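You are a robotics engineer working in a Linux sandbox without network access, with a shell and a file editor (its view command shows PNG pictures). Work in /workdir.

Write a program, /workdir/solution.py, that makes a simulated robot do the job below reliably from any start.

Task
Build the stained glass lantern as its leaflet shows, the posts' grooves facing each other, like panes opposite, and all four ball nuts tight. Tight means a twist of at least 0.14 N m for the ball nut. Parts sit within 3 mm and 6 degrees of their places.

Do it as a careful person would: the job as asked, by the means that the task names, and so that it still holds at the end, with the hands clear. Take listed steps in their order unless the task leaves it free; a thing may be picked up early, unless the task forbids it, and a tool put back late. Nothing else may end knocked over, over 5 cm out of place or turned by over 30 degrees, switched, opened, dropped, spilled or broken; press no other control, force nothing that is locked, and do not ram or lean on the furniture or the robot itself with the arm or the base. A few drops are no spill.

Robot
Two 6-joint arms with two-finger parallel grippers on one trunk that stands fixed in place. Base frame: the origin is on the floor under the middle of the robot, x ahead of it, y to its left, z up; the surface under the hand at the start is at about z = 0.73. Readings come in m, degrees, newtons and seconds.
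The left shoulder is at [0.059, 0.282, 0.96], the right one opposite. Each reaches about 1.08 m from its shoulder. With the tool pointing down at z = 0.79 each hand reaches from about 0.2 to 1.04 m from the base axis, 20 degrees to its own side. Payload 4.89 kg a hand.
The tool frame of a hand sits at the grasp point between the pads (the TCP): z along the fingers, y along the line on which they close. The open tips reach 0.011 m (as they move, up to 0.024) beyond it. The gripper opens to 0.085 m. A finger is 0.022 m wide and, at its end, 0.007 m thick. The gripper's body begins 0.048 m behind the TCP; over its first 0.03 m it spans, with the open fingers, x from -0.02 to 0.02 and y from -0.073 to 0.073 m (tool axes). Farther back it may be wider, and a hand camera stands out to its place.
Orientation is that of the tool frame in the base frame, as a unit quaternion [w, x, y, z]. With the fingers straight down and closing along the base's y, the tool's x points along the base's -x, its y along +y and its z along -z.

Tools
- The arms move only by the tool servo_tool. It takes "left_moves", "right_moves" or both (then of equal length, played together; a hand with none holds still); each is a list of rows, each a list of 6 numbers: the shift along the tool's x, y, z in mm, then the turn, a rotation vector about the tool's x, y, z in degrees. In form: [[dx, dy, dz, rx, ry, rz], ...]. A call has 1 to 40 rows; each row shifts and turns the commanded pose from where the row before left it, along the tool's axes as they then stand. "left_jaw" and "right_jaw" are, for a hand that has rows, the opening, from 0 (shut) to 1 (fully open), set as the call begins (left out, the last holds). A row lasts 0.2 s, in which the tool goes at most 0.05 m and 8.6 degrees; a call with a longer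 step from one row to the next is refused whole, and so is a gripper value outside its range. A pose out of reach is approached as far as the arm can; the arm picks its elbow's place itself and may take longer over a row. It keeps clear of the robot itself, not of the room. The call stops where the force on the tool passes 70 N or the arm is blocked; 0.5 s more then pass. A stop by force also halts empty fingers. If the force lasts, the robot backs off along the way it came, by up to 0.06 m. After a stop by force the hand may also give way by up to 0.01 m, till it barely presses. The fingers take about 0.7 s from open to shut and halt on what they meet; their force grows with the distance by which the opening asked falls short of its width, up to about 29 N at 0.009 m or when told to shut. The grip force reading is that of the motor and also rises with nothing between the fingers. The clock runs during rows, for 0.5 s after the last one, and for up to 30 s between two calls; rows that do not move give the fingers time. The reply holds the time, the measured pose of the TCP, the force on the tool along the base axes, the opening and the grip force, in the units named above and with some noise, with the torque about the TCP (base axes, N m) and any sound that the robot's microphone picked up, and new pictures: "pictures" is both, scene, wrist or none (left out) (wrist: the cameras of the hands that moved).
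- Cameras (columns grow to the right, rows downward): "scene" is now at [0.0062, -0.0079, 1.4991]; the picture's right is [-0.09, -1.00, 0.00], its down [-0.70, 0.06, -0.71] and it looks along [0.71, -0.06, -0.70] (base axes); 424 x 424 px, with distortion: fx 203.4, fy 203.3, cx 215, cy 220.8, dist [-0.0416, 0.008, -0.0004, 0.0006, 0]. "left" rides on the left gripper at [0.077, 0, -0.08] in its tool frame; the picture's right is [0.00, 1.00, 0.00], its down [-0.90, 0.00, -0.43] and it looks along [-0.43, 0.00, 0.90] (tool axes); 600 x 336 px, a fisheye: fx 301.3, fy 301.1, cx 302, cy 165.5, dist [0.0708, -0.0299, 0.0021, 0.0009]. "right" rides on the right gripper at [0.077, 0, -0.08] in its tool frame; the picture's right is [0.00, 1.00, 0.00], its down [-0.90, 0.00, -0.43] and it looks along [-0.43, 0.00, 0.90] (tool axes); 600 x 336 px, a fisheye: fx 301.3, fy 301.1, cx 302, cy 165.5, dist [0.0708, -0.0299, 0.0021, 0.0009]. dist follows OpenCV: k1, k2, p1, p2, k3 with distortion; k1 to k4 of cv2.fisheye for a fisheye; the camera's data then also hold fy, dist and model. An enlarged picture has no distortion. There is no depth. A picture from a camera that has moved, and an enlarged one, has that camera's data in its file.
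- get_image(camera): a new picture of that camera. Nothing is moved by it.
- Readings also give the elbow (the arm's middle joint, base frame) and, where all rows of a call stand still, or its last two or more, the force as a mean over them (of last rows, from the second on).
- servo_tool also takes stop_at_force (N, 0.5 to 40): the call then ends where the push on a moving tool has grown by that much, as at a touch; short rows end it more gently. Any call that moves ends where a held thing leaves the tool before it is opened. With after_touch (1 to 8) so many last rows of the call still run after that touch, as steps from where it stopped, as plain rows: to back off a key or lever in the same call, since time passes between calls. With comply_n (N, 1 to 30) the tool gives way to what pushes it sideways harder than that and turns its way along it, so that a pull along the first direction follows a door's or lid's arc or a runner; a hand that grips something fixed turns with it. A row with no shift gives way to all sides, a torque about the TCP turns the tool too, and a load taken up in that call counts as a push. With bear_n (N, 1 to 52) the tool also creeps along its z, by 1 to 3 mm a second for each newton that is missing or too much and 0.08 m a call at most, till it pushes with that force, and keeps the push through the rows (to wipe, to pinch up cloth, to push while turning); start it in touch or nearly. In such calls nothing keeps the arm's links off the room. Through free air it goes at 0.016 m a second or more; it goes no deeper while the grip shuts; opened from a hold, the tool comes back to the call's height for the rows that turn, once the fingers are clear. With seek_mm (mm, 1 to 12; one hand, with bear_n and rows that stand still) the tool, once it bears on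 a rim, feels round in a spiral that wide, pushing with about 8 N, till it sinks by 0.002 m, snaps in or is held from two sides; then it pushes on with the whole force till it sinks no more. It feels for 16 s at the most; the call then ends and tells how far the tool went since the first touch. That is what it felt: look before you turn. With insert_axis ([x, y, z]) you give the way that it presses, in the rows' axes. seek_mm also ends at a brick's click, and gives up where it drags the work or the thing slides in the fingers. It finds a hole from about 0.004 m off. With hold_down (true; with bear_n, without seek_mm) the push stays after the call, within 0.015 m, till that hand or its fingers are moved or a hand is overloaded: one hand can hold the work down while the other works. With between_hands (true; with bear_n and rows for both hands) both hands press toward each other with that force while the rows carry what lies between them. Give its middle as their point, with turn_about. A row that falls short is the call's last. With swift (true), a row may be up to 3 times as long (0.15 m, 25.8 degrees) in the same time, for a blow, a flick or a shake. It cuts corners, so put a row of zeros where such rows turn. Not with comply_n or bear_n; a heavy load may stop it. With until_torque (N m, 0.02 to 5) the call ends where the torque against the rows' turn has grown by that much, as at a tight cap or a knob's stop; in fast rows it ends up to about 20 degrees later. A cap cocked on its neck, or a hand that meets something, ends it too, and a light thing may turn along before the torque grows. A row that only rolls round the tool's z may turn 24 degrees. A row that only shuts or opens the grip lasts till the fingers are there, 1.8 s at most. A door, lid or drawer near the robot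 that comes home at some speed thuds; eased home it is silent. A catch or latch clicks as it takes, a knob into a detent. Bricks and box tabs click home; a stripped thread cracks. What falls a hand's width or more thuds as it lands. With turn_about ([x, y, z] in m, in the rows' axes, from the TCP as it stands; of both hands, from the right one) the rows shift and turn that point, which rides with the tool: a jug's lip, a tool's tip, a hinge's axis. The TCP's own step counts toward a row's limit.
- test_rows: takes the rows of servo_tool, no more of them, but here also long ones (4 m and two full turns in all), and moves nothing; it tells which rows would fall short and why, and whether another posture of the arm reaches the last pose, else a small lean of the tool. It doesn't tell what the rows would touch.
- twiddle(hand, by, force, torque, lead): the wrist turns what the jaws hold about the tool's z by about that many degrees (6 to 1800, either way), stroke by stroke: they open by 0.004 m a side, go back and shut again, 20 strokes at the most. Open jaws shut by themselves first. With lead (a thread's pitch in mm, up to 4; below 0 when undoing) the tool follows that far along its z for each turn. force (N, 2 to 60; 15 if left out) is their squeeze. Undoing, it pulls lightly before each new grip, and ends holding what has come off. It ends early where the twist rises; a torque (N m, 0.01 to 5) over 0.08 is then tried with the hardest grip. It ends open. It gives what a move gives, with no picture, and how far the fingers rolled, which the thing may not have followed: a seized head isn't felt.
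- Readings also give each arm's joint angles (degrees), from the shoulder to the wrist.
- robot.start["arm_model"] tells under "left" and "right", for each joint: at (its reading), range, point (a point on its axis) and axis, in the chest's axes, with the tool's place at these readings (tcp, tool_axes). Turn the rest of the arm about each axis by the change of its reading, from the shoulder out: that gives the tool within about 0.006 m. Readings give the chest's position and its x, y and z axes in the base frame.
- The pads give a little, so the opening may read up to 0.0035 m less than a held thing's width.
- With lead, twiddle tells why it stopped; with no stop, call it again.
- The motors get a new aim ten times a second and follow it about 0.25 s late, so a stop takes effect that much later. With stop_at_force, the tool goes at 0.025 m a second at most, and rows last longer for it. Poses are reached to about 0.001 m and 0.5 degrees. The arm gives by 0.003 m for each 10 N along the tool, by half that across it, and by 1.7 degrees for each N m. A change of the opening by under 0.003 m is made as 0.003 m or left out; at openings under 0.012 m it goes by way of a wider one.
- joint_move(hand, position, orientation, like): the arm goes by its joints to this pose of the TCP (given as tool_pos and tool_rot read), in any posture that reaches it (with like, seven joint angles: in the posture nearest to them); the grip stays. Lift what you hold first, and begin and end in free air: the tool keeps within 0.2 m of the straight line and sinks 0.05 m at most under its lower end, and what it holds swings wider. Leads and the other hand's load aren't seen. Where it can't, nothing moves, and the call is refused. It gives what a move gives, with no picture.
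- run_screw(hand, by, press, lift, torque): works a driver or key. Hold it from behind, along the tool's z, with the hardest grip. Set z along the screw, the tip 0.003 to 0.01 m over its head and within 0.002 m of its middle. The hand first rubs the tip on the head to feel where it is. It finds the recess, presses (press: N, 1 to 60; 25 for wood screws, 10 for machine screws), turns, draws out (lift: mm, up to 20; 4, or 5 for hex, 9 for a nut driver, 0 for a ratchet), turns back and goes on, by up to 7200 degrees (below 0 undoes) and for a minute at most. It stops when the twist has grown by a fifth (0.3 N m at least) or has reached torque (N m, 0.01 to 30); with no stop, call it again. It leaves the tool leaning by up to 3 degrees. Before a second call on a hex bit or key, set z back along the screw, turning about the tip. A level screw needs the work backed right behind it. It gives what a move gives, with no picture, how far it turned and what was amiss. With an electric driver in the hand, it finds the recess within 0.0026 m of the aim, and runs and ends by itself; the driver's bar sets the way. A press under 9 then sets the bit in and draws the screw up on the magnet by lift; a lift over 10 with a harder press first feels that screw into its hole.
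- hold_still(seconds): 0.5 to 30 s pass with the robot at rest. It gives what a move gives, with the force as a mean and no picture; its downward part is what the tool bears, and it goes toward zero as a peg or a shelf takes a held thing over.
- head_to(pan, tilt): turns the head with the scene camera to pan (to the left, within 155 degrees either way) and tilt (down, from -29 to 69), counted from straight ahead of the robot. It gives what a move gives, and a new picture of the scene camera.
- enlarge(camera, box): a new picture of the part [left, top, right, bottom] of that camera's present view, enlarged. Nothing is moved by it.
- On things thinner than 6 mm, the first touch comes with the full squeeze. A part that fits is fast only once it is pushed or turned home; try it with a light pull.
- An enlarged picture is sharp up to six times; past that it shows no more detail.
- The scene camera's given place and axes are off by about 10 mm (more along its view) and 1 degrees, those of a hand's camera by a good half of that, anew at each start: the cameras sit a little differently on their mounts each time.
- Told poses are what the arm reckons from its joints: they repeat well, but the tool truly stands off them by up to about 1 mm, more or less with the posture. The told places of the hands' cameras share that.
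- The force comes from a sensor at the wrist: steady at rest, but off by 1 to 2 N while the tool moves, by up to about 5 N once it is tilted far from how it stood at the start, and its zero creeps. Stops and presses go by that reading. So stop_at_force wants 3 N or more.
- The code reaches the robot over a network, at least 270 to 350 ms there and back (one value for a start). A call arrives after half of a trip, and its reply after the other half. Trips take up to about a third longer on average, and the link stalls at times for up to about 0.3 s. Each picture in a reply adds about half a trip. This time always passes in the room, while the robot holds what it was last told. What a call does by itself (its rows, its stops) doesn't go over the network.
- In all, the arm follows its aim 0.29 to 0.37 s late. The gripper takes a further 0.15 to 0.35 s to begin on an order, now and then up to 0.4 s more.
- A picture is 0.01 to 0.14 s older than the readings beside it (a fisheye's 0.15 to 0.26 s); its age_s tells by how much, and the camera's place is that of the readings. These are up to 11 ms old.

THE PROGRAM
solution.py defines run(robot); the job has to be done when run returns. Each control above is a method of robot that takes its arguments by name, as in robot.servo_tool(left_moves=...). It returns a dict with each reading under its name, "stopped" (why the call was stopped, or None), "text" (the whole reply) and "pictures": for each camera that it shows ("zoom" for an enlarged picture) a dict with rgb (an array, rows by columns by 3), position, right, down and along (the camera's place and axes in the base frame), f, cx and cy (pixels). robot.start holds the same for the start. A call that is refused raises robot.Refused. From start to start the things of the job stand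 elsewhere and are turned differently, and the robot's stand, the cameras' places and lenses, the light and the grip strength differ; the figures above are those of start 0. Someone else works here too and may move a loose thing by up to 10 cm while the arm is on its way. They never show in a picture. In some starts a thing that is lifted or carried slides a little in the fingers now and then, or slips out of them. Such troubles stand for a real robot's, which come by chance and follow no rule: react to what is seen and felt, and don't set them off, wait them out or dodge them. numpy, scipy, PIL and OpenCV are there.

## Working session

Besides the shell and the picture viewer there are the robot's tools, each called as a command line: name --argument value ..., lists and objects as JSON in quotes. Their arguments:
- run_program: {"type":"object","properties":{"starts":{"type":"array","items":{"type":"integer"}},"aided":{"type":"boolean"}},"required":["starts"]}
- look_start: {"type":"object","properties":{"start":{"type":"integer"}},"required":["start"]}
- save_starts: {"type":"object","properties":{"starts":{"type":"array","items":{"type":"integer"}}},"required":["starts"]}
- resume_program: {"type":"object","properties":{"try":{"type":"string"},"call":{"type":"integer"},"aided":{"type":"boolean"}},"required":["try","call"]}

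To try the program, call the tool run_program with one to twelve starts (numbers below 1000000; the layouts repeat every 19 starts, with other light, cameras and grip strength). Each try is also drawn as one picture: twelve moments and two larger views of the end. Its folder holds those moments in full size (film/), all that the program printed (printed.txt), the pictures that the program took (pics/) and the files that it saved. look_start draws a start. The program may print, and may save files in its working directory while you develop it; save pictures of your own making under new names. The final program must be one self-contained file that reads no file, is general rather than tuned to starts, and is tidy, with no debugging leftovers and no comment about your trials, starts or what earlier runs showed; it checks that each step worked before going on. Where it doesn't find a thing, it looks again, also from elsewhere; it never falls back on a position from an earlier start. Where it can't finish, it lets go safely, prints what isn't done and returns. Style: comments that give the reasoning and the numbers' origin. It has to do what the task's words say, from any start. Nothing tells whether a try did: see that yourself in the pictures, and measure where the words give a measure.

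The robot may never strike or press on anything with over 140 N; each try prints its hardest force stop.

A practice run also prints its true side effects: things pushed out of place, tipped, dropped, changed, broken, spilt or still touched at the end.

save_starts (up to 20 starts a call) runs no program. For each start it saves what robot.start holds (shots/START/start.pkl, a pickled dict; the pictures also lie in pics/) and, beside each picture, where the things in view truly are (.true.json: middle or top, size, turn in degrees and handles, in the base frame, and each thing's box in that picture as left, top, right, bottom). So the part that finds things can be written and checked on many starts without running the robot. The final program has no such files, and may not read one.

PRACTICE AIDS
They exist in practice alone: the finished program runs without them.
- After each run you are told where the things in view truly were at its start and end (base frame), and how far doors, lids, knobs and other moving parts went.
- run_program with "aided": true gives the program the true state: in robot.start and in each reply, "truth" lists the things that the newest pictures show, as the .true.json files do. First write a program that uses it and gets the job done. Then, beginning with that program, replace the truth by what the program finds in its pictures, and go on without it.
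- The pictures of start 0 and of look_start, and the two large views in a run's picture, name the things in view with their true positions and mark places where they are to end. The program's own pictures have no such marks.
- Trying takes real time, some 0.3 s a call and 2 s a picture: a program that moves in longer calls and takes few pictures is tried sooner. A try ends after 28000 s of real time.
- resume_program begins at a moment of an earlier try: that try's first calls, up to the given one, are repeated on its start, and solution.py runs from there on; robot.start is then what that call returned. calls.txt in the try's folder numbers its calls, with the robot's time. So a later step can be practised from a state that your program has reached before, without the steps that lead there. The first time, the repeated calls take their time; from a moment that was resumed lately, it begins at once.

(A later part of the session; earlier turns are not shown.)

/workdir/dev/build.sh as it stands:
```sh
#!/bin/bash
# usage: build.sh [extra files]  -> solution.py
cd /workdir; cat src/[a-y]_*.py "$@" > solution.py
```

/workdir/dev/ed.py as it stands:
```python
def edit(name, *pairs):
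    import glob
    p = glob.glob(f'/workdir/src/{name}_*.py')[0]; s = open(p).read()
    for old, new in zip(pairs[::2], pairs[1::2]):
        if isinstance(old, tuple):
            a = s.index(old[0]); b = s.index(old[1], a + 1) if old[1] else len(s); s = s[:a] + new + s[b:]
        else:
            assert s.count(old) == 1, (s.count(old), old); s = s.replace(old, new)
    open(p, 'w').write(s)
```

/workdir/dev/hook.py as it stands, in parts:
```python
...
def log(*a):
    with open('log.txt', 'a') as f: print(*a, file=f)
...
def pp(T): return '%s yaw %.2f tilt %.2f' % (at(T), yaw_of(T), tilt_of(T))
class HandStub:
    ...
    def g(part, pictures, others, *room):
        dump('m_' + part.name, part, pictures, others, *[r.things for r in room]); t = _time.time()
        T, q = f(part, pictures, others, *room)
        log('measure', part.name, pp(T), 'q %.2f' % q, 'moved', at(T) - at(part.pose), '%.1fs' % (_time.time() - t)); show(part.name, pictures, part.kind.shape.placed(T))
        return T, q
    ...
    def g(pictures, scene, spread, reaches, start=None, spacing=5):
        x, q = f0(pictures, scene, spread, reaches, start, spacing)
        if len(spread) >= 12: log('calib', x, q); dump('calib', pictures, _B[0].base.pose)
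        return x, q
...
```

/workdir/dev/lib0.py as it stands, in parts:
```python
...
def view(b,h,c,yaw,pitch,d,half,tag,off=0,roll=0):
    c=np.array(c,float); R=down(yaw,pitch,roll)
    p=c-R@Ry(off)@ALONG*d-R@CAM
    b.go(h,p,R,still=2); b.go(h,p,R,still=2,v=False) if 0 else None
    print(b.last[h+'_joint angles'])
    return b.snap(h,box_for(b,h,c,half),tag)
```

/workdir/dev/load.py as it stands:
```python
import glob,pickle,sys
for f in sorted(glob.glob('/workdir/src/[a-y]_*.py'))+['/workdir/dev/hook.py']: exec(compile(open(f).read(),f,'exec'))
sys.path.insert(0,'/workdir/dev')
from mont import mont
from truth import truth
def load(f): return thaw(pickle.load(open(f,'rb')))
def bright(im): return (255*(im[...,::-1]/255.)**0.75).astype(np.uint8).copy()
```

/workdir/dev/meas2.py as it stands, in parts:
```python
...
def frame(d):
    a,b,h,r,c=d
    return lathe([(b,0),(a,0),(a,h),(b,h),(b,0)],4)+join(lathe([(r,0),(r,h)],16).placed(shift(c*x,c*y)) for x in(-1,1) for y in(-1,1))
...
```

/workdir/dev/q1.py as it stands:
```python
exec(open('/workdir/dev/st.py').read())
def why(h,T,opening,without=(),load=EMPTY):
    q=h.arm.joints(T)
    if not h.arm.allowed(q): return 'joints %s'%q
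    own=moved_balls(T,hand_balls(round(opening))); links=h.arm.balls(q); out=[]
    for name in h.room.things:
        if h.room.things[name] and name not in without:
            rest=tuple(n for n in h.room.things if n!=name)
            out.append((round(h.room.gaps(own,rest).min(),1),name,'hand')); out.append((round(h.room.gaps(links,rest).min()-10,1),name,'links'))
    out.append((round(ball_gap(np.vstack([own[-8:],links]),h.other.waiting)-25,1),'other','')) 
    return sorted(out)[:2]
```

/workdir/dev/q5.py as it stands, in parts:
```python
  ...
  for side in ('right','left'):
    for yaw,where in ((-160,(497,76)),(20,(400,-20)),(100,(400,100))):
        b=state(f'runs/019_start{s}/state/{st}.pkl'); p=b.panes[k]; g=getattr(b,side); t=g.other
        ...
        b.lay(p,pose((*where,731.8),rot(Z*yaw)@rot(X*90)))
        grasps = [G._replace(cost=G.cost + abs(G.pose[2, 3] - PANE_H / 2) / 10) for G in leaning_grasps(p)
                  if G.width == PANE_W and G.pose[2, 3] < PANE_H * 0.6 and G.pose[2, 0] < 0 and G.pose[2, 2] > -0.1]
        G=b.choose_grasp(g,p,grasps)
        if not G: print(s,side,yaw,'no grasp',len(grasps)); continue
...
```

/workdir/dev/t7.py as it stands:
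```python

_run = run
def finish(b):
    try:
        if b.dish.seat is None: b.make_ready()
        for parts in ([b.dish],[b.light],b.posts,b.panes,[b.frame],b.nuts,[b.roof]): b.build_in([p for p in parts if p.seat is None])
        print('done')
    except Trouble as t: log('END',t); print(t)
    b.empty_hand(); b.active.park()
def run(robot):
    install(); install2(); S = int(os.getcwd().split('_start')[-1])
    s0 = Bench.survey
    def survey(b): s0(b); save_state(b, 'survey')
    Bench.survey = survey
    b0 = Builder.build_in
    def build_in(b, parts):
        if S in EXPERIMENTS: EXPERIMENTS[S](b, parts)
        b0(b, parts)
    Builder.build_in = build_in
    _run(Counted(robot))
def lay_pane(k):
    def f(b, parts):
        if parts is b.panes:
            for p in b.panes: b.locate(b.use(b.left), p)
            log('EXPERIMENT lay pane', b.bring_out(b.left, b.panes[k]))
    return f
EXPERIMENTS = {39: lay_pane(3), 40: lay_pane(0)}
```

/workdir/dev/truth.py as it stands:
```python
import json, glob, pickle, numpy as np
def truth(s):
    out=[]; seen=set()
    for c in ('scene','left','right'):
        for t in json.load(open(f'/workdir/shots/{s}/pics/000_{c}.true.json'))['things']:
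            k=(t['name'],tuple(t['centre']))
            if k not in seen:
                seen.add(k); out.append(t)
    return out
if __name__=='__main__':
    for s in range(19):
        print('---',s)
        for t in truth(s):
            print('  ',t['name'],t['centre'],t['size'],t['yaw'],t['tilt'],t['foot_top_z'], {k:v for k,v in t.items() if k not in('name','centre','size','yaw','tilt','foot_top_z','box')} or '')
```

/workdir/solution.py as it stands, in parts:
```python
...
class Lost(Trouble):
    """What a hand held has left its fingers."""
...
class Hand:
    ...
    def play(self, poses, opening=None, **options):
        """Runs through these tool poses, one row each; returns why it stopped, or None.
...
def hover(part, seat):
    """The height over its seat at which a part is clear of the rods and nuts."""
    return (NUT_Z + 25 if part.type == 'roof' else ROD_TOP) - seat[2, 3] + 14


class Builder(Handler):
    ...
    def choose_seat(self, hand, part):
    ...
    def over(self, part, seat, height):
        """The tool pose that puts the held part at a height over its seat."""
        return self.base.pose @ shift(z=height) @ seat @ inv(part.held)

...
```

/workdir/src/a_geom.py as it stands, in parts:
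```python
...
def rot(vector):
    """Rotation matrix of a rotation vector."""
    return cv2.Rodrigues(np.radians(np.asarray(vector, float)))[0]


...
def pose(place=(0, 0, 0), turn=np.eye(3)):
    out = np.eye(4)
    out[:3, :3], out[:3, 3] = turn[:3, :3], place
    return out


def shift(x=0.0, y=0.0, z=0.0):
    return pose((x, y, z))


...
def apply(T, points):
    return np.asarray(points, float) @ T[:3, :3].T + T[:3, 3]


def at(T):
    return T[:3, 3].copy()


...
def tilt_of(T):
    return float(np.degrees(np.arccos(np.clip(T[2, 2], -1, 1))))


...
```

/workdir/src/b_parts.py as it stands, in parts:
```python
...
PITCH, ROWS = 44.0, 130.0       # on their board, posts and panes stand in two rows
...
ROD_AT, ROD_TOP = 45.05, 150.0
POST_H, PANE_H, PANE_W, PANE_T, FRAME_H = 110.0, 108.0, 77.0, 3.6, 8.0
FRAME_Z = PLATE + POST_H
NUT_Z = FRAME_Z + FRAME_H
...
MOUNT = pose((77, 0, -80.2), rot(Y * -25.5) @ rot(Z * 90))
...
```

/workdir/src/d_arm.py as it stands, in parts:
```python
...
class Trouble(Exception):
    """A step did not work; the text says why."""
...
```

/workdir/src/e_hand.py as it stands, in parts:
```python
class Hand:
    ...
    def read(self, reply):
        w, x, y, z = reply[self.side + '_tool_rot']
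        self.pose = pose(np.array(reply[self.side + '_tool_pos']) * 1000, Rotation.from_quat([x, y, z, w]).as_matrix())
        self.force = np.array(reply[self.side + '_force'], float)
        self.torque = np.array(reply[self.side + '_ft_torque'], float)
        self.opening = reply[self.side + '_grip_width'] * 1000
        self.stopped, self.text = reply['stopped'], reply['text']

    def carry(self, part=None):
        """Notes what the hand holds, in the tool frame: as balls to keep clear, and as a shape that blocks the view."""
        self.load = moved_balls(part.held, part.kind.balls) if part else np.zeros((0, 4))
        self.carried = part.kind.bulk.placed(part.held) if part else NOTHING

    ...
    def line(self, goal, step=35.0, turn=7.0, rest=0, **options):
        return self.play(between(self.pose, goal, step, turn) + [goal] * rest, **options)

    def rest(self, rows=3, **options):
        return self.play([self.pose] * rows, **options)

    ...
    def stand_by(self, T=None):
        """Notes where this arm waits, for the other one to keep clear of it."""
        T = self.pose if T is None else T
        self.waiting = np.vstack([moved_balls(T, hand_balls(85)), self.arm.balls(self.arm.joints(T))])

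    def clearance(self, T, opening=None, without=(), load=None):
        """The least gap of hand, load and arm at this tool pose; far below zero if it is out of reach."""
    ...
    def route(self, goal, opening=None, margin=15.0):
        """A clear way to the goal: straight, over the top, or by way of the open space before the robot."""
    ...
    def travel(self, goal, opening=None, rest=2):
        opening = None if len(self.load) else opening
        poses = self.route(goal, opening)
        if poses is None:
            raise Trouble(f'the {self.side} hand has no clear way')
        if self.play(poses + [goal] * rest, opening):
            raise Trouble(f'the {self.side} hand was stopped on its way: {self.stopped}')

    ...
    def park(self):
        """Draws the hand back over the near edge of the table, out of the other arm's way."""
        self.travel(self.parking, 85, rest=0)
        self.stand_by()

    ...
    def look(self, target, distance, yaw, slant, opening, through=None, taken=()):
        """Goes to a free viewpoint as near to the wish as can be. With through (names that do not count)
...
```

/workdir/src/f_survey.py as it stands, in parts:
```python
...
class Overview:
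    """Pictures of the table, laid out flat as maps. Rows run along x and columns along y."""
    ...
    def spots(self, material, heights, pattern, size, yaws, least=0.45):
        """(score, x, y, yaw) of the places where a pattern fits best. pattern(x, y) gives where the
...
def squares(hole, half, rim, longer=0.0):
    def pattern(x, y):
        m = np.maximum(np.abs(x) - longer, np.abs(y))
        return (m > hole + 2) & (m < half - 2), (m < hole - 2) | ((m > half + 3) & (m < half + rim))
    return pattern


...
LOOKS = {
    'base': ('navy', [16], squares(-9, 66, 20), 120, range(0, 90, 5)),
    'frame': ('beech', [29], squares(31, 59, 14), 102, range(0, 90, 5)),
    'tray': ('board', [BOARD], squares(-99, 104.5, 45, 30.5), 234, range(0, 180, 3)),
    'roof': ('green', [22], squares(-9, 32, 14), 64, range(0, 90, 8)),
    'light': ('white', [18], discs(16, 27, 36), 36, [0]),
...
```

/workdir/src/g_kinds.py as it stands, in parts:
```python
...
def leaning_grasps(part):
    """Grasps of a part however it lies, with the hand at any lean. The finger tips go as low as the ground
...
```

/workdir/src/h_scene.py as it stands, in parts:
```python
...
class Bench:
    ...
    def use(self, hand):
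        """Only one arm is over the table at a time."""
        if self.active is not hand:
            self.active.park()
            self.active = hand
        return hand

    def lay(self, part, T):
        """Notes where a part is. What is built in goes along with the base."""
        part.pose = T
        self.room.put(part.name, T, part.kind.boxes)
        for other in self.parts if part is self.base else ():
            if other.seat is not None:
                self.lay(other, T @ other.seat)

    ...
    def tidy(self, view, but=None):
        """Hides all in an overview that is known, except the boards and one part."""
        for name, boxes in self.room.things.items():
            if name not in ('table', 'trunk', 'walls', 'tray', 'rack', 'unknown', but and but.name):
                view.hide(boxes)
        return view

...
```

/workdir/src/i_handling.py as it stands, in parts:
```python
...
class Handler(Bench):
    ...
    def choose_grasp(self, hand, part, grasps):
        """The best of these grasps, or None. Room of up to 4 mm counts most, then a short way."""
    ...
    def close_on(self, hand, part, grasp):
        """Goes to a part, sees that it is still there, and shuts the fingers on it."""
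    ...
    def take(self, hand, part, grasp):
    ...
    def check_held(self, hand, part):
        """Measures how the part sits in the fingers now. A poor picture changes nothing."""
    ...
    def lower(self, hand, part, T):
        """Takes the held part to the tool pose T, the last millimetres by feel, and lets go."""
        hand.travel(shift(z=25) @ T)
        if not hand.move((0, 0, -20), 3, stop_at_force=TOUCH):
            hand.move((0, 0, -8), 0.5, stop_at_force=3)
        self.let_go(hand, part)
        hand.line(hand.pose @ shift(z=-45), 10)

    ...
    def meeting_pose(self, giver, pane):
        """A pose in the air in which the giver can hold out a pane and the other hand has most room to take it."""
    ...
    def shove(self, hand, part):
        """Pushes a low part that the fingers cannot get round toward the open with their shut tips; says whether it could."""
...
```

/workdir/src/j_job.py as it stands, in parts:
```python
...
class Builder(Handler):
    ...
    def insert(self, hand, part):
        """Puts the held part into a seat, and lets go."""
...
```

```bash
cd /workdir; python3 - <<'E'
import sys; sys.path.insert(0,'dev')
from ed import edit
edit('i',
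("    def meeting_pose(","    def shove(self"),
'''    def meeting_pose(self, giver, pane):
        """A pose in the air in which the giver can hold out a pane and the other hand has most room to take it."""
        taker, grasp, options = giver.other, pane.grasp(), []
        for place in ((460, 0, 1000), (560, 0, 1020)):
            for T in (pose(place, rot(Z * yaw) @ rot(X * tilt)) for yaw in range(0, 360, 30) for tilt in (-45, -25, 25, 45)):
                if giver.clearance(T @ grasp.pose) > 20:
                    giver.stand_by(T @ grasp.pose)
                    room = max(min(taker.clearance(T @ g.pose @ shift(z=-back)) for back in (0, 45)) for g in pane.kind.grasps)
                    own_side = (T @ grasp.pose)[1, 2] * giver.arm.sign       # so that it can leave again
                    options += [(tilt_of(T) / 5 - min(room, 70) - 20 * min(own_side, 0.5), len(options), T)] * int(room > 5)
        for _, _, T in sorted(options):
            if giver.route(T @ grasp.pose):
                return T
        raise Trouble(f'the hands have no place to pass the {pane.name} on')

    def giving_grasps(self, pane):
        """Grasps by a pane's edges that keep the gripper below its middle and the camera below its top."""
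        return [g._replace(cost=g.cost + abs(g.pose[2, 3] - PANE_H / 2) / 10) for g in leaning_grasps(pane)
                if g.width == PANE_W and (apply(g.pose, [(0, 0, 0), -100 * Z, at(MOUNT)])[:, 2] < (60, 60, PANE_H)).all()]

    def hand_over(self, giver, pane):
        """Picks a lying pane up by its edges, and has the other hand take it by its faces; says whether it could."""
        taker = giver.other
        grasp = self.choose_grasp(self.use(giver), pane, self.giving_grasps(pane))
        if grasp is None:
            return False
        self.take(giver, pane, grasp)
        giver.travel(self.meeting_pose(giver, pane) @ pane.grasp().pose, rest=3)
        self.check_held(giver, pane)
        giver.stand_by()
        home, pane.pose = pane.pose, giver.pose @ pane.held
        try:
            grasp = self.choose_grasp(taker, pane, pane.kind.grasps)
            if grasp is None:
                raise Trouble(f'the {taker.side} hand cannot get at the {pane.name}')
            self.close_on(taker, pane, grasp)
        except Trouble:
            pane.pose = home
            taker.park()
            raise
        pane.pose, self.active = pane.slot, taker
        giver.carry()
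        giver.rest(opening=85)
        giver.line(giver.pose @ shift(z=-60), 10)
        giver.stand_by()
        taker.stand_by()
        giver.park()
        self.check_held(taker, pane)
        return True

''',
'''        If there is none, or if it is a pane out of its slot, it goes back to where it was taken."""''','''        If there is none, it goes back to where it was taken; a pane that is held by its faces, into its slot."""''',
'''        home = part.pose
        self.lower(hand, part, home @ grasp.pose)''','''        home = part.slot if part.width == PANE_T else part.pose
        self.lower(hand, part, home @ grasp.pose)''')
edit('g',"        self.colours = None     # of a pane, as it stood in its slot\n","        self.slot = None        # of a pane, its pose on the board\n        self.colours = None     # of a pane, as it stood there\n")
edit('h',"            self.lay(pane, rack @ shift(ROWS, (1.5 - k) * PITCH))\n","            pane.slot = rack @ shift(ROWS, (1.5 - k) * PITCH)\n            self.lay(pane, pane.slot)\n",
'''        if np.isfinite(seen[..., 0]).sum() < 30:''','''        pane.slot = pane.slot if pane.astray else pane.pose
        if np.isfinite(seen[..., 0]).sum() < 30:''')
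edit('f',"    'frame': ('beech', [29]","    'framed base': ('beech', [NUT_Z], squares(31, 59, 14), 102, range(0, 90, 5)),\n    'posted base': ('beech', [FRAME_Z], post_square, 102, range(0, 90, 5)),\n    'frame': ('beech', [29]",
'''# For each kind of part: material''','''def post_square(x, y):
    m = np.maximum(np.abs(x), np.abs(y))
    return np.maximum(np.abs(np.abs(x) - ROD_AT), np.abs(np.abs(y) - ROD_AT)) < 9, (m > 60) & (m < 72)


# For each kind of part: material''')
edit('h',
'''        found = [(*s, look) for look in LOOKS if look.endswith(part.type) for s in view.spots(*LOOKS[look])]
''','''        looks = [look for look in LOOKS if look.endswith(part.type)]
        if part is self.base:           # what is built on it hides it more and more
            looks = ['base'] + ['posted base'] * any(p.seat is not None for p in self.posts) + ['framed base'] * (self.frame.seat is not None)
        found = [(*s, look) for look in looks for s in view.spots(*LOOKS[look])]
''',
"            if look in ('base', 'standing post'):","            if part is self.base or look == 'standing post':")
E
python3 - <<'E'
p='/workdir/dev/q5.py'; s=open(p).read()
a=s.index("        grasps = [G._rep"); b=s.index("        G=b.choose")
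s=s[:a]+"        grasps=b.giving_grasps(p)\n"+s[b:]
s=s.replace("((-160,(497,76)),(20,(400,-20)),(100,(400,100)))","((-160,(497,76)),(-70,(400,-20)),(160,(400,100)))")
open(p,'w').write(s)
E
python3 dev/q5.py 2>&1 | cut -c1-200 | paste - - | cut -c1-230; ls runs/019_start42/data | grep spot_base | head -5
cat > dev/q6.py <<'E'
exec(open('/workdir/dev/load.py').read())
for f in sorted(glob.glob('runs/019_start42/data/*spot_base*'),key=lambda f:int(f.split('/')[-1].split('_')[0]))[:5]:
    part,P,xs,ys,free=load(f); v=Overview(P,(xs.mean()+1,ys.mean()+1),(xs[-1]-xs[0]+2)/2); v.free=free
    print(f,[(k,np.round(v.spots(*LOOKS[k],least=0.2)[:2],2).tolist()) for k in LOOKS if k.endswith('base')])
E
python3 dev/q6.py; grep -i "base" runs/019_start42/printed.txt | head -2; ls runs/019_start42
```

```text
39 right -160 [ 0.   12.66 54.  ] [ 0. -1. -0.] [ 460.    0. 1000.] yaw 150.00 tilt 25.00 0.3s [ 18.54   8.48 133.49 -58.11  36.88 -20.48] [-17.95   7.23  91.38   5.56 -24.41  13.25] 75 37	    park True
39 right -70 [ 0.   15.45 53.47] [ 0.   -0.93  0.37] [ 560.    0. 1020.] yaw -150.00 tilt 25.00 0.2s [ 7.72 36.38 70.76 82.13 67.53  7.28] [-19.59   3.2   99.26 -19.55 -15.9  -52.34] 70 35	    park True
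39 right 160 [ 0.   12.66 54.  ] [ 0. -1. -0.] [ 460.    0. 1000.] yaw 150.00 tilt 25.00 0.3s [ 18.54   8.48 133.49 -58.11  36.88 -20.48] [-17.95   7.23  91.38   5.56 -24.41  13.25] 75 37	    park True
39 left -160 [ 0.   12.66 54.  ] [ 0. -1. -0.] [ 460.    0. 1000.] yaw 0.00 tilt 25.00 0.3s [-10.8    6.65 125.48 -21.89 -62.91  65.71] [ 18.43  -2.05 104.73  -8.39  23.64  20.19] 74 37	    park True
39 left -70 [ 0.   12.66 54.  ] [ 0. -1. -0.] [ 460.    0. 1000.] yaw 0.00 tilt 25.00 0.3s [-10.8    6.65 125.48 -21.89 -62.91  65.71] [ 18.43  -2.05 104.73  -8.39  23.64  20.19] 74 37	    park True
39 left 160 [ 0.   12.66 54.  ] [ 0. -1. -0.] [ 460.    0. 1000.] yaw 0.00 tilt 25.00 0.3s [-10.8    6.65 125.48 -21.89 -62.91  65.71] [ 18.43  -2.05 104.73  -8.39  23.64  20.19] 74 37	    park True
40 right -160 no grasp 18	40 right -70 [ 0.   15.45 53.47] [ 0.   -0.93  0.37] [ 560.    0. 1020.] yaw -150.00 tilt 25.00 0.2s [ 7.72 36.38 70.76 82.13 67.53  7.28] [-19.59   3.2   99.26 -19.55 -15.9  -52.34] 70 35
    park True	40 right 160 [ 0.   12.66 20.  ] [ 0. -1. -0.] [ 460.    0. 1000.] yaw 150.00 tilt 25.00 0.3s [ 16.95  11.58 137.13 -57.46  38.22 -21.54] [-17.95   7.23  91.38   5.56 -24.41  13.25] 75 60
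    park True	40 left -160 no grasp 18
40 left -70 [ 0.   12.66 54.  ] [ 0. -1. -0.] [ 460.    0. 1000.] yaw 0.00 tilt 25.00 0.3s [-10.8    6.65 125.48 -21.89 -62.91  65.71] [ 18.43  -2.05 104.73  -8.39  23.64  20.19] 74 37	    park True
40 left 160 [ 0.   12.66 20.  ] [ 0. -1. -0.] [ 460.    0. 1000.] yaw 30.00 tilt 25.00 0.3s [ -16.95   11.58  137.13  -57.46  -38.22 -158.46] [ 17.95   7.23  91.38   5.56  24.41 -13.25] 69 47	    park True
152_spot_base.pkl
153_spot_base.pkl
155_spot_base.pkl
157_spot_base.pkl
159_spot_base.pkl
runs/019_start42/data/152_spot_base.pkl [('base', []), ('framed base', [[0.35, 570.2, -40.97, 0.0], [0.26, 574.2, 45.03, 85.0]]), ('posted base', [[0.49, 578.2, 45.03, 0.0], [0.48, 574.2, -46.97, 0.0]])]
runs/019_start42/data/153_spot_base.pkl [('base', []), ('framed base', []), ('posted base', [])]
runs/019_start42/data/155_spot_base.pkl [('base', []), ('framed base', []), ('posted base', [[0.36, 530.0, -72.0, 40.0], [0.23, 570.0, 40.0, 10.0]])]
runs/019_start42/data/157_spot_base.pkl [('base', []), ('framed base', [[0.38, 572.0, -42.0, 85.0]]), ('posted base', [[0.52, 560.0, -44.0, 5.0], [0.34, 646.0, -44.0, 0.0]])]
runs/019_start42/data/159_spot_base.pkl [('base', []), ('framed base', [[0.25, 568.0, -44.0, 0.0], [0.24, 480.0, -40.0, 0.0]]), ('posted base', [[0.47, 564.0, -12.0, 5.0], [0.4, 480.0, -32.0, 0.0]])]
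nut 2: the base was not found
nut 2: the base was not found
calls.txt
data
film
film.png
log.txt
ov
pics
printed.txt
solution.py
state
```

```bash
cd /workdir; python3 - <<'E'
import sys; sys.path.insert(0,'dev')
from ed import edit
edit('h',
'''        """Hides all in an overview that is known, except the boards and one part."""
        for name, boxes in self.room.things.items():
            if name not in ('table', 'trunk', 'walls', 'tray', 'rack', 'unknown', but and but.name):
''','''        """Hides all in an overview that is known, except the boards and one part with what is built on it."""
        sought = [p.name for p in self.parts if p is but or but is self.base and p.seat is not None]
        for name, boxes in self.room.things.items():
            if name not in ('table', 'trunk', 'walls', 'tray', 'rack', 'unknown', *sought):
''')
p='/workdir/dev/q6.py'; s=open(p).read().replace("; v.free=free",""); open(p,'w').write(s)
E
python3 dev/q6.py
```

```text
runs/019_start42/data/152_spot_base.pkl [('base', []), ('framed base', [[0.69, 570.2, -42.97, 0.0], [0.27, 574.2, 41.03, 85.0]]), ('posted base', [[0.69, 574.2, -46.97, 0.0], [0.46, 576.2, 41.03, 0.0]])]
runs/019_start42/data/153_spot_base.pkl [('base', [[0.21, 568.2, -50.97, 0.0]]), ('framed base', []), ('posted base', [[0.31, 576.2, -52.97, 5.0], [0.27, 658.2, -146.97, 85.0]])]
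runs/019_start42/data/155_spot_base.pkl [('base', [[0.25, 570.0, -44.0, 0.0]]), ('framed base', [[0.26, 552.0, -58.0, 25.0], [0.23, 582.0, -138.0, 25.0]]), ('posted base', [[0.59, 578.0, -58.0, 0.0], [0.34, 586.0, -140.0, 30.0]])]
runs/019_start42/data/157_spot_base.pkl [('base', [[0.24, 608.0, -42.0, 0.0]]), ('framed base', [[0.51, 570.0, -44.0, 0.0]]), ('posted base', [[0.53, 584.0, -44.0, 10.0], [0.33, 504.0, -66.0, 20.0]])]
runs/019_start42/data/159_spot_base.pkl [('base', []), ('framed base', [[0.82, 568.0, -40.0, 0.0], [0.33, 564.0, 52.0, 0.0]]), ('posted base', [[0.7, 568.0, -32.0, 0.0], [0.4, 562.0, 54.0, 5.0]])]
```

```bash
cd /workdir; python3 - <<'E'
p='/workdir/dev/t7.py'; s=open(p).read()
s=s[:s.index('EXPERIMENTS = ')]+'''def drop(kind, k, share, up=0):
    """lets the k-th of a kind fall at a share of its way to the lantern"""
    def f(b, parts):
        if parts[0].type == kind:
            l0, done = b.line_up, []
            def line_up(hand, part):
                if part is parts[k] and not done:
                    done.append(1); seat = b.choose_seat(hand, part); poses = hand.route(b.over(part, seat, hover(part, seat)))
                    hand.play(poses[:max(int(len(poses) * share), 1)]); log('EXPERIMENT drop', pp(hand.pose @ part.held))
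                    hand.rest(opening=part.width + 12); hand.rest(opening=0); raise Lost('dropped for a test')
                return l0(hand, part)
            b.line_up = line_up
    return f
EXPERIMENTS = {58: lay_pane(3), 59: lay_pane(0), 62: drop('pane', 1, 0.55), 63: drop('pane', 0, 0.3), 64: drop('pane', 3, 0.7), 66: drop('pane', 2, 0.05)}
'''
open(p,'w').write(s)
E
dev/build.sh dev/hook.py dev/t7.py; python3 -c "import solution"; python3 -m pyflakes solution.py 2>&1 | head
```

```text
python3.13: No module named pyflakes
```

run_program --starts '[46,42,58,59,62,63,64,66]'

```text
start 46: the program ran to its end; ended at 2502 s after 891 calls; force stops 0; side effects: none; picture: runs/020_start46/film.png
truly, at the start (base frame, m): lantern base middle [0.833, -0.019, 0.805], turned 82.0 degrees; candle dish middle [0.68, -0.08, 0.736], turned 140.0 degrees; tea light middle [0.866, -0.343, 0.748], turned -62.0 degrees; grooved corner post middle [0.692, 0.268, 0.795], turned -175.0 degrees; grooved corner post middle [0.695, 0.224, 0.795], turned 95.0 degrees; grooved corner post middle [0.699, 0.18, 0.795], turned -85.0 degrees; grooved corner post middle [0.702, 0.136, 0.795], turned 95.0 degrees; tulip pane middle [0.821, 0.28, 0.794], turned -175.0 degrees; diamond pane middle [0.832, 0.148, 0.794], turned -175.0 degrees; tulip pane middle [0.825, 0.236, 0.794], turned -175.0 degrees; diamond pane middle [0.828, 0.192, 0.794], turned -175.0 degrees; top frame middle [0.851, -0.207, 0.756], turned 92.0 degrees; lantern roof middle [0.519, -0.313, 0.756], turned 41.0 degrees; ball nut middle [0.752, -0.189, 0.75], turned -172.0 degrees; ball nut middle [0.69, 0.016, 0.74], turned -155.0 degrees; ball nut middle [0.571, -0.073, 0.74],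 turned -102.0 degrees
truly, at the end (base frame, m): lantern base middle [0.776, -0.005, 0.805], turned 93.0 degrees; candle dish middle [0.777, -0.005, 0.758], turned 116.0 degrees; tea light middle [0.777, -0.006, 0.763], turned -89.0 degrees; grooved corner post middle [0.819, 0.043, 0.807], turned -174.0 degrees; grooved corner post middle [0.824, -0.047, 0.807], turned 94.0 degrees; grooved corner post middle [0.729, 0.038, 0.807], turned -87.0 degrees; grooved corner post middle [0.734, -0.053, 0.807], turned 3.0 degrees; tulip pane middle [0.775, 0.04, 0.806], turned -177.0 degrees; diamond pane middle [0.731, -0.007, 0.806], turned 93.0 degrees; tulip pane middle [0.779, -0.051, 0.806], turned 3.0 degrees; diamond pane middle [0.822, -0.003, 0.806], turned 93.0 degrees; top frame middle [0.776, -0.005, 0.866], turned 94.0 degrees; lantern roof middle [0.776, -0.005, 0.89], turned 93.0 degrees; ball nut middle [0.819, 0.043, 0.882], turned -28.0 degrees; ball nut middle [0.729, 0.037, 0.882], turned -42.0 degrees; ball nut middle [0.734, -0.052, 0.882], turned -22.0 degrees
dish: the dish is no longer where it was
The lantern is built, and all four nuts are tight.

start 42: the program ran to its end; ended at 2266 s after 778 calls; force stops 0; side effects: none; picture: runs/020_start42/film.png
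truly, at the start (base frame, m): lantern base middle [0.605, -0.073, 0.805], turned -4.0 degrees; candle dish middle [0.614, -0.26, 0.746], turned -60.0 degrees; tea light middle [0.821, -0.448, 0.738], turned -68.0 degrees; grooved corner post middle [0.539, 0.221, 0.795], turned 174.0 degrees; grooved corner post middle [0.535, 0.177, 0.795], turned 84.0 degrees; grooved corner post middle [0.53, 0.134, 0.795], turned -96.0 degrees; grooved corner post middle [0.526, 0.09, 0.795], turned 84.0 degrees; tulip pane middle [0.669, 0.21, 0.794], turned 174.0 degrees; diamond pane middle [0.656, 0.079, 0.794], turned 174.0 degrees; tulip pane middle [0.664, 0.166, 0.794], turned 174.0 degrees; diamond pane middle [0.66, 0.122, 0.794], turned 174.0 degrees; top frame middle [0.74, -0.239, 0.756], turned 92.0 degrees; lantern roof middle [0.383, -0.169, 0.756], turned -115.0 degrees; ball nut middle [0.576, -0.401, 0.739], turned -46.0 degrees; ball nut middle [0.758, -0.36, 0.75], turned -69.0 degrees; ball nut middle [0.567, -0.189, 0.75], turned -163.0 degrees
truly, at the end (base frame, m): lantern base middle [0.605, -0.073, 0.805], turned -4.0 degrees; candle dish middle [0.605, -0.073, 0.758], turned -18.0 degrees; tea light middle [0.604, -0.072, 0.763], turned -65.0 degrees; grooved corner post middle [0.653, -0.031, 0.807], turned 177.0 degrees; grooved corner post middle [0.647, -0.121, 0.807], turned 87.0 degrees; grooved corner post middle [0.563, -0.026, 0.807], turned -92.0 degrees; grooved corner post middle [0.557, -0.115, 0.807], turned -4.0 degrees; tulip pane middle [0.607, -0.028, 0.806], turned 177.0 degrees; diamond pane middle [0.561, -0.071, 0.806], turned 86.0 degrees; tulip pane middle [0.601, -0.119, 0.806], turned 176.0 degrees; diamond pane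 middle [0.65, -0.076, 0.806], turned 86.0 degrees; top frame middle [0.605, -0.074, 0.866], turned 87.0 degrees; lantern roof middle [0.605, -0.074, 0.89], turned -93.0 degrees; ball nut middle [0.647, -0.121, 0.882], turned 107.0 degrees; ball nut middle [0.652, -0.031, 0.882], turned -136.0 degrees; ball nut middle [0.557, -0.115, 0.882], turned -72.0 degrees
dish: the fingers missed the dish
The lantern is built, and all four nuts are tight.

start 58: the program ran to its end; ended at 2712 s after 953 calls; force stops 0; side effects: none; picture: runs/020_start58/film.png
truly, at the start (base frame, m): lantern base middle [0.707, -0.034, 0.805], turned 153.0 degrees; candle dish middle [0.548, -0.415, 0.736], turned 57.0 degrees; tea light middle [0.443, -0.089, 0.738], turned -102.0 degrees; grooved corner post middle [0.6, 0.265, 0.795], turned -170.0 degrees; grooved corner post middle [0.607, 0.222, 0.795], turned 100.0 degrees; grooved corner post middle [0.615, 0.178, 0.795], turned -80.0 degrees; grooved corner post middle [0.623, 0.135, 0.795], turned 100.0 degrees; tulip pane middle [0.727, 0.289, 0.794], turned -170.0 degrees; diamond pane middle [0.751, 0.159, 0.794], turned -170.0 degrees; tulip pane middle [0.735, 0.246, 0.794], turned -170.0 degrees; diamond pane middle [0.743, 0.203, 0.794], turned -170.0 degrees; top frame middle [0.733, -0.207, 0.756], turned 90.0 degrees; lantern roof middle [0.525, -0.226, 0.765], turned 53.0 degrees; ball nut middle [0.56, -0.004, 0.74], turned -64.0 degrees; ball nut middle [0.482, -0.308, 0.74], turned -127.0 degrees; ball nut middle [0.67, -0.368, 0.74], turned -106.0 degrees
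truly, at the end (base frame, m): lantern base middle [0.706, -0.033, 0.805], turned 153.0 degrees; tea light middle [0.707, -0.033, 0.763], turned -105.0 degrees; grooved corner post middle [0.767, -0.014, 0.807], turned 152.0 degrees; grooved corner post middle [0.726, -0.094, 0.807], turned 63.0 degrees; grooved corner post middle [0.687, 0.027, 0.807], turned -117.0 degrees; grooved corner post middle [0.646, -0.053, 0.807], turned -26.0 degrees; tulip pane middle [0.666, -0.014, 0.806], turned -117.0 degrees; diamond pane middle [0.687, -0.073, 0.806], turned -27.0 degrees; tulip pane middle [0.746, -0.054, 0.806], turned -117.0 degrees; diamond pane middle [0.727, 0.007, 0.806], turned -27.0 degrees; top frame middle [0.707, -0.033, 0.866], turned 63.0 degrees; lantern roof middle [0.707, -0.034, 0.89], turned 63.0 degrees; ball nut middle [0.646, -0.053, 0.882], turned 110.0 degrees; ball nut middle [0.726, -0.094, 0.882], turned 120.0 degrees; ball nut middle [0.687, 0.027, 0.882], turned 47.0 degrees; ball nut middle [0.767, -0.014, 0.882], turned 22.0 degrees
pane 3: it slipped out of the fingers
pane 4: the pane 4 does not come to lie well
The lantern is built, and all four nuts are tight.

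start 59: the program ran to its end; ended at 2514 s after 852 calls; force stops 0; side effects: none; picture: runs/020_start59/film.png
truly, at the start (base frame, m): lantern base middle [0.534, -0.122, 0.805], turned -84.0 degrees; candle dish middle [0.58, -0.536, 0.736], turned 161.0 degrees; tea light middle [0.391, -0.3, 0.738], turned -142.0 degrees; grooved corner post middle [0.486, 0.158, 0.795], turned -168.0 degrees; grooved corner post middle [0.495, 0.115, 0.795], turned 102.0 degrees; grooved corner post middle [0.505, 0.073, 0.795], turned -78.0 degrees; grooved corner post middle [0.514, 0.03, 0.795], turned 102.0 degrees; tulip pane middle [0.612, 0.188, 0.794], turned -168.0 degrees; diamond pane middle [0.641, 0.059, 0.794], turned -168.0 degrees; tulip pane middle [0.622, 0.145, 0.794], turned -168.0 degrees; diamond pane middle [0.631, 0.102, 0.794], turned -168.0 degrees; top frame middle [0.633, -0.307, 0.756], turned 90.0 degrees; lantern roof middle [0.424, -0.401, 0.764], turned -37.0 degrees; ball nut middle [0.664, -0.216, 0.74], turned -31.0 degrees; ball nut middle [0.73, -0.211, 0.74], turned -14.0 degrees; ball nut middle [0.408, -0.225, 0.74], turned 34.0 degrees
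truly, at the end (base frame, m): lantern base middle [0.533, -0.122, 0.805], turned -84.0 degrees; candle dish middle [0.533, -0.122, 0.758], turned -149.0 degrees; tea light middle [0.533, -0.121, 0.763], turned -151.0 degrees; grooved corner post middle [0.574, -0.072, 0.807], turned -174.0 degrees; grooved corner post middle [0.583, -0.162, 0.807], turned 96.0 degrees; grooved corner post middle [0.484, -0.082, 0.807], turned -83.0 degrees; grooved corner post middle [0.494, -0.172, 0.807], turned 6.0 degrees; tulip pane middle [0.528, -0.076, 0.806], turned 6.0 degrees; diamond pane middle [0.489, -0.125, 0.806], turned 96.0 degrees; tulip pane middle [0.538, -0.166, 0.806], turned -174.0 degrees; diamond pane middle [0.578, -0.116, 0.806], turned 96.0 degrees; top frame middle [0.533, -0.122, 0.866], turned 96.0 degrees; lantern roof middle [0.532, -0.121, 0.89], turned 6.0 degrees; ball nut middle [0.573, -0.072, 0.882], turned 13.0 degrees; ball nut middle [0.583, -0.161, 0.882], turned -122.0 degrees; ball nut middle [0.494, -0.171, 0.882], turned -141.0 degrees
nut 3: it slipped out of the fingers
dish: the dish is no longer where it was
pane 1: it slipped out of the fingers
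The lantern is built, and all four nuts are tight.

start 62: the program ran to its end; ended at 1125 s after 496 calls; force stops 0; side effects: none; picture: runs/020_start62/film.png
truly, at the start (base frame, m): lantern base middle [0.679, -0.02, 0.805], turned -3.0 degrees; candle dish middle [0.43, -0.273, 0.736], turned 29.0 degrees; tea light middle [0.682, -0.16, 0.748], turned -56.0 degrees; grooved corner post middle [0.649, 0.239, 0.795], turned -175.0 degrees; grooved corner post middle [0.653, 0.195, 0.795], turned 95.0 degrees; grooved corner post middle [0.657, 0.151, 0.795], turned -85.0 degrees; grooved corner post middle [0.661, 0.107, 0.795], turned 95.0 degrees; tulip pane middle [0.778, 0.253, 0.794], turned -175.0 degrees; diamond pane middle [0.79, 0.121, 0.794], turned -175.0 degrees; tulip pane middle [0.782, 0.209, 0.794], turned -175.0 degrees; diamond pane middle [0.786, 0.165, 0.794], turned -175.0 degrees; top frame middle [0.783, -0.207, 0.756], turned 90.0 degrees; lantern roof middle [0.833, -0.011, 0.756], turned -164.0 degrees; ball nut middle [0.829, -0.365, 0.74], turned 119.0 degrees; ball nut middle [0.541, -0.128, 0.74], turned -171.0 degrees; ball nut middle [0.873, -0.141, 0.74], turned 14.0 degrees
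truly, at the end (base frame, m): lantern base middle [0.679, -0.02, 0.805], turned -3.0 degrees; candle dish middle [0.679, -0.02, 0.758], turned 40.0 degrees; tea light middle [0.679, -0.02, 0.763], turned -14.0 degrees; grooved corner post middle [0.726, 0.022, 0.807], turned 177.0 degrees; grooved corner post middle [0.721, -0.068, 0.807], turned 87.0 degrees; grooved corner post middle [0.637, 0.027, 0.807], turned -93.0 degrees; grooved corner post middle [0.632, -0.062, 0.807], turned -8.0 degrees; tulip pane middle [0.681, 0.024, 0.806], turned 176.0 degrees; diamond pane middle [0.635, -0.017, 0.806], turned 87.0 degrees; tulip pane middle [0.837, 0.081, 0.745], turned 96.0 degrees; diamond pane middle [0.723, -0.023, 0.806], turned -93.0 degrees; top frame middle [0.783, -0.207, 0.756], turned 90.0 degrees; lantern roof middle [0.833, -0.011, 0.756], turned -164.0 degrees; ball nut middle [0.829, -0.365, 0.74], turned 119.0 degrees; ball nut middle [0.382, -0.063, 0.742], turned 75.0 degrees; ball nut middle [0.873, -0.141, 0.74], turned 14.0 degrees
pane 2: dropped for a test
pane 2: neither hand can get at the pane 2
pane 2: neither hand can get at the pane 2
pane 2: neither hand can get at the pane 2
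pane 2: neither hand can get at the pane 2
pane 2: neither hand can get at the pane 2
pane 2: neither hand can get at the pane 2
Stopped: the pane 2 could not be built in.
Not built in: pane 2, frame, nut 1, nut 2, nut 3, nut 4, roof.

start 63: the program ran to its end; ended at 134 s after 50 calls; force stops 0; side effects: none; picture: runs/020_start63/film.png
truly, at the start (base frame, m): lantern base middle [0.627, -0.077, 0.805], turned 82.0 degrees; candle dish middle [0.554, -0.278, 0.746], turned 42.0 degrees; tea light middle [0.505, -0.03, 0.738], turned 34.0 degrees; grooved corner post middle [0.604, 0.247, 0.795], turned 162.0 degrees; grooved corner post middle [0.59, 0.206, 0.795], turned 72.0 degrees; grooved corner post middle [0.576, 0.164, 0.795], turned -108.0 degrees; grooved corner post middle [0.562, 0.122, 0.795], turned 72.0 degrees; tulip pane middle [0.728, 0.208, 0.794], turned 162.0 degrees; diamond pane middle [0.686, 0.083, 0.794], turned 162.0 degrees; tulip pane middle [0.714, 0.166, 0.794], turned 162.0 degrees; diamond pane middle [0.7, 0.124, 0.794], turned 162.0 degrees; top frame middle [0.723, -0.289, 0.756], turned 100.0 degrees; lantern roof middle [0.68, -0.456, 0.764], turned -118.0 degrees; ball nut middle [0.802, -0.413, 0.75], turned -123.0 degrees; ball nut middle [0.738, -0.157, 0.74], turned 104.0 degrees; ball nut middle [0.466, -0.364, 0.74], turned -143.0 degrees
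truly, at the end (base frame, m): lantern base middle [0.627, -0.077, 0.805], turned 82.0 degrees; candle dish middle [0.554, -0.278, 0.746], turned 42.0 degrees; tea light middle [0.505, -0.03, 0.738], turned 34.0 degrees; grooved corner post middle [0.604, 0.247, 0.795], turned 162.0 degrees; grooved corner post middle [0.59, 0.206, 0.795], turned 72.0 degrees; grooved corner post middle [0.576, 0.164, 0.795], turned -108.0 degrees; grooved corner post middle [0.562, 0.122, 0.795], turned 72.0 degrees; tulip pane middle [0.728, 0.208, 0.794], turned 162.0 degrees; diamond pane middle [0.686, 0.083, 0.794], turned 162.0 degrees; tulip pane middle [0.714, 0.166, 0.794], turned 162.0 degrees; diamond pane middle [0.7, 0.124, 0.794], turned 162.0 degrees; top frame middle [0.723, -0.289, 0.756], turned 100.0 degrees; lantern roof middle [0.68, -0.456, 0.764], turned -118.0 degrees; ball nut middle [0.802, -0.413, 0.75], turned -123.0 degrees; ball nut middle [0.738, -0.157, 0.74], turned 104.0 degrees; ball nut middle [0.466, -0.364, 0.74], turned -143.0 degrees
dish: neither hand has room at the place of the dish
dish: neither hand has room at the place of the dish
dish: neither hand has room at the place of the dish
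dish: neither hand has room at the place of the dish
dish: neither hand has room at the place of the dish
dish: neither hand has room at the place of the dish
dish: neither hand has room at the place of the dish
Stopped: the dish could not be built in.
Not built in: dish, light, post 1, post 2, post 3, post 4, pane 1, pane 2, pane 3, pane 4, frame, nut 1, nut 2, nut 3, nut 4, roof.

start 64: the program ran to its end; ended at 2463 s after 1057 calls; force stops 0; side effects: none; picture: runs/020_start64/film.png
truly, at the start (base frame, m): lantern base middle [0.691, -0.058, 0.805], turned -175.0 degrees; candle dish middle [0.463, -0.368, 0.745], turned 179.0 degrees; tea light middle [0.726, -0.389, 0.748], turned 28.0 degrees; grooved corner post middle [0.538, 0.233, 0.795], turned 175.0 degrees; grooved corner post middle [0.534, 0.19, 0.795], turned 85.0 degrees; grooved corner post middle [0.53, 0.146, 0.795], turned -95.0 degrees; grooved corner post middle [0.526, 0.102, 0.795], turned 85.0 degrees; tulip pane middle [0.667, 0.223, 0.794], turned 175.0 degrees; diamond pane middle [0.655, 0.092, 0.794], turned 175.0 degrees; tulip pane middle [0.663, 0.179, 0.794], turned 175.0 degrees; diamond pane middle [0.659, 0.136, 0.794], turned 175.0 degrees; top frame middle [0.658, -0.258, 0.756], turned 93.0 degrees; lantern roof middle [0.524, -0.209, 0.766], turned -180.0 degrees; ball nut middle [0.684, -0.454, 0.74], turned 39.0 degrees; ball nut middle [0.614, -0.455, 0.74], turned -87.0 degrees; ball nut middle [0.47, -0.139, 0.74], turned -156.0 degrees
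truly, at the end (base frame, m): lantern base middle [0.669, -0.057, 0.805], turned -173.0 degrees; candle dish middle [0.668, -0.058, 0.758], turned -120.0 degrees; tea light middle [0.669, -0.057, 0.763], turned 19.0 degrees; grooved corner post middle [0.708, -0.007, 0.807], turned -172.0 degrees; grooved corner post middle [0.719, -0.096, 0.807], turned 97.0 degrees; grooved corner post middle [0.618, -0.018, 0.807], turned -88.0 degrees; grooved corner post middle [0.629, -0.107, 0.807], turned 9.0 degrees; tulip pane middle [0.663, -0.014, 0.806], turned -173.0 degrees; diamond pane middle [0.628, 0.027, 0.751], turned 87.0 degrees; tulip pane middle [0.674, -0.101, 0.806], turned -173.0 degrees; diamond pane middle [0.623, -0.063, 0.806], turned 97.0 degrees; top frame middle [0.658, -0.258, 0.756], turned 93.0 degrees; lantern roof middle [0.524, -0.209, 0.766], turned -180.0 degrees; ball nut middle [0.684, -0.454, 0.74], turned 39.0 degrees; ball nut middle [0.614, -0.455, 0.74], turned -87.0 degrees; ball nut middle [0.47, -0.139, 0.74], turned -156.0 degrees
pane 4: dropped for a test
pane 4: the pane 4 does not come to lie well
pane 4: the pane 4 does not come to lie well
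pane 4: the pane 4 does not come to lie well
pane 4: the pane 4 does not come to lie well
pane 4: the pane 4 does not come to lie well
pane 4: the pane 4 does not come to lie well
Stopped: the pane 4 could not be built in.
Not built in: pane 4, frame, nut 1, nut 2, nut 3, nut 4, roof.

start 66: the program ran to its end; ended at 3075 s after 1190 calls; force stops 0; side effects: none; picture: runs/020_start66/film.png
truly, at the start (base frame, m): lantern base middle [0.569, -0.041, 0.805], turned -11.0 degrees; candle dish middle [0.573, -0.445, 0.736], turned -147.0 degrees; tea light middle [0.605, -0.366, 0.744], turned -18.0 degrees; grooved corner post middle [0.527, 0.265, 0.795], turned 163.0 degrees; grooved corner post middle [0.514, 0.223, 0.795], turned 73.0 degrees; grooved corner post middle [0.502, 0.18, 0.795], turned -107.0 degrees; grooved corner post middle [0.489, 0.138, 0.795], turned 73.0 degrees; tulip pane middle [0.652, 0.229, 0.794], turned 163.0 degrees; diamond pane middle [0.614, 0.103, 0.794], turned 163.0 degrees; tulip pane middle [0.639, 0.187, 0.794], turned 163.0 degrees; diamond pane middle [0.627, 0.145, 0.794], turned 163.0 degrees; top frame middle [0.633, -0.207, 0.756], turned 90.0 degrees; lantern roof middle [0.422, -0.344, 0.764], turned 168.0 degrees; ball nut middle [0.423, -0.023, 0.74], turned 156.0 degrees; ball nut middle [0.721, -0.126, 0.74], turned -106.0 degrees; ball nut middle [0.72, -0.322, 0.74], turned 22.0 degrees
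truly, at the end (base frame, m): lantern base middle [0.568, -0.041, 0.805], turned -11.0 degrees; tea light middle [0.568, -0.04, 0.763], turned 59.0 degrees; grooved corner post middle [0.621, -0.005, 0.807], turned 169.0 degrees; grooved corner post middle [0.604, -0.093, 0.807], turned 79.0 degrees; grooved corner post middle [0.532, 0.012, 0.807], turned -101.0 degrees; grooved corner post middle [0.515, -0.077, 0.807], turned -11.0 degrees; tulip pane middle [0.524, -0.033, 0.806], turned 79.0 degrees; diamond pane middle [0.559, -0.085, 0.806], turned -10.0 degrees; tulip pane middle [0.612, -0.05, 0.806], turned 79.0 degrees; diamond pane middle [0.576, 0.004, 0.806], turned -10.0 degrees; top frame middle [0.568, -0.04, 0.866], turned 79.0 degrees; lantern roof middle [0.422, -0.344, 0.764], turned 168.0 degrees; ball nut middle [0.532, 0.012, 0.882], turned -106.0 degrees; ball nut middle [0.604, -0.093, 0.882], turned -172.0 degrees; ball nut middle [0.726, -0.326, 0.739], turned -35.0 degrees; ball nut middle [0.515, -0.076, 0.882], turned 22.0 degrees
post 3: the post 3 sticks on its way down
pane 3: dropped for a test
pane 3: it slipped out of the fingers
pane 4: the pane 4 does not go in
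pane 4: the pane 4 is no longer where it was
pane 4: the fingers are empty
nut 3: neither hand can get at the nut 3
nut 3: neither hand can get at the nut 3
nut 3: neither hand can get at the nut 3
nut 3: the fingers missed the nut 3
nut 3: neither hand can get at the nut 3
nut 3: neither hand can get at the nut 3
nut 3: neither hand can get at the nut 3
Stopped: the nut 3 could not be built in.
Not built in: nut 3, roof.
```

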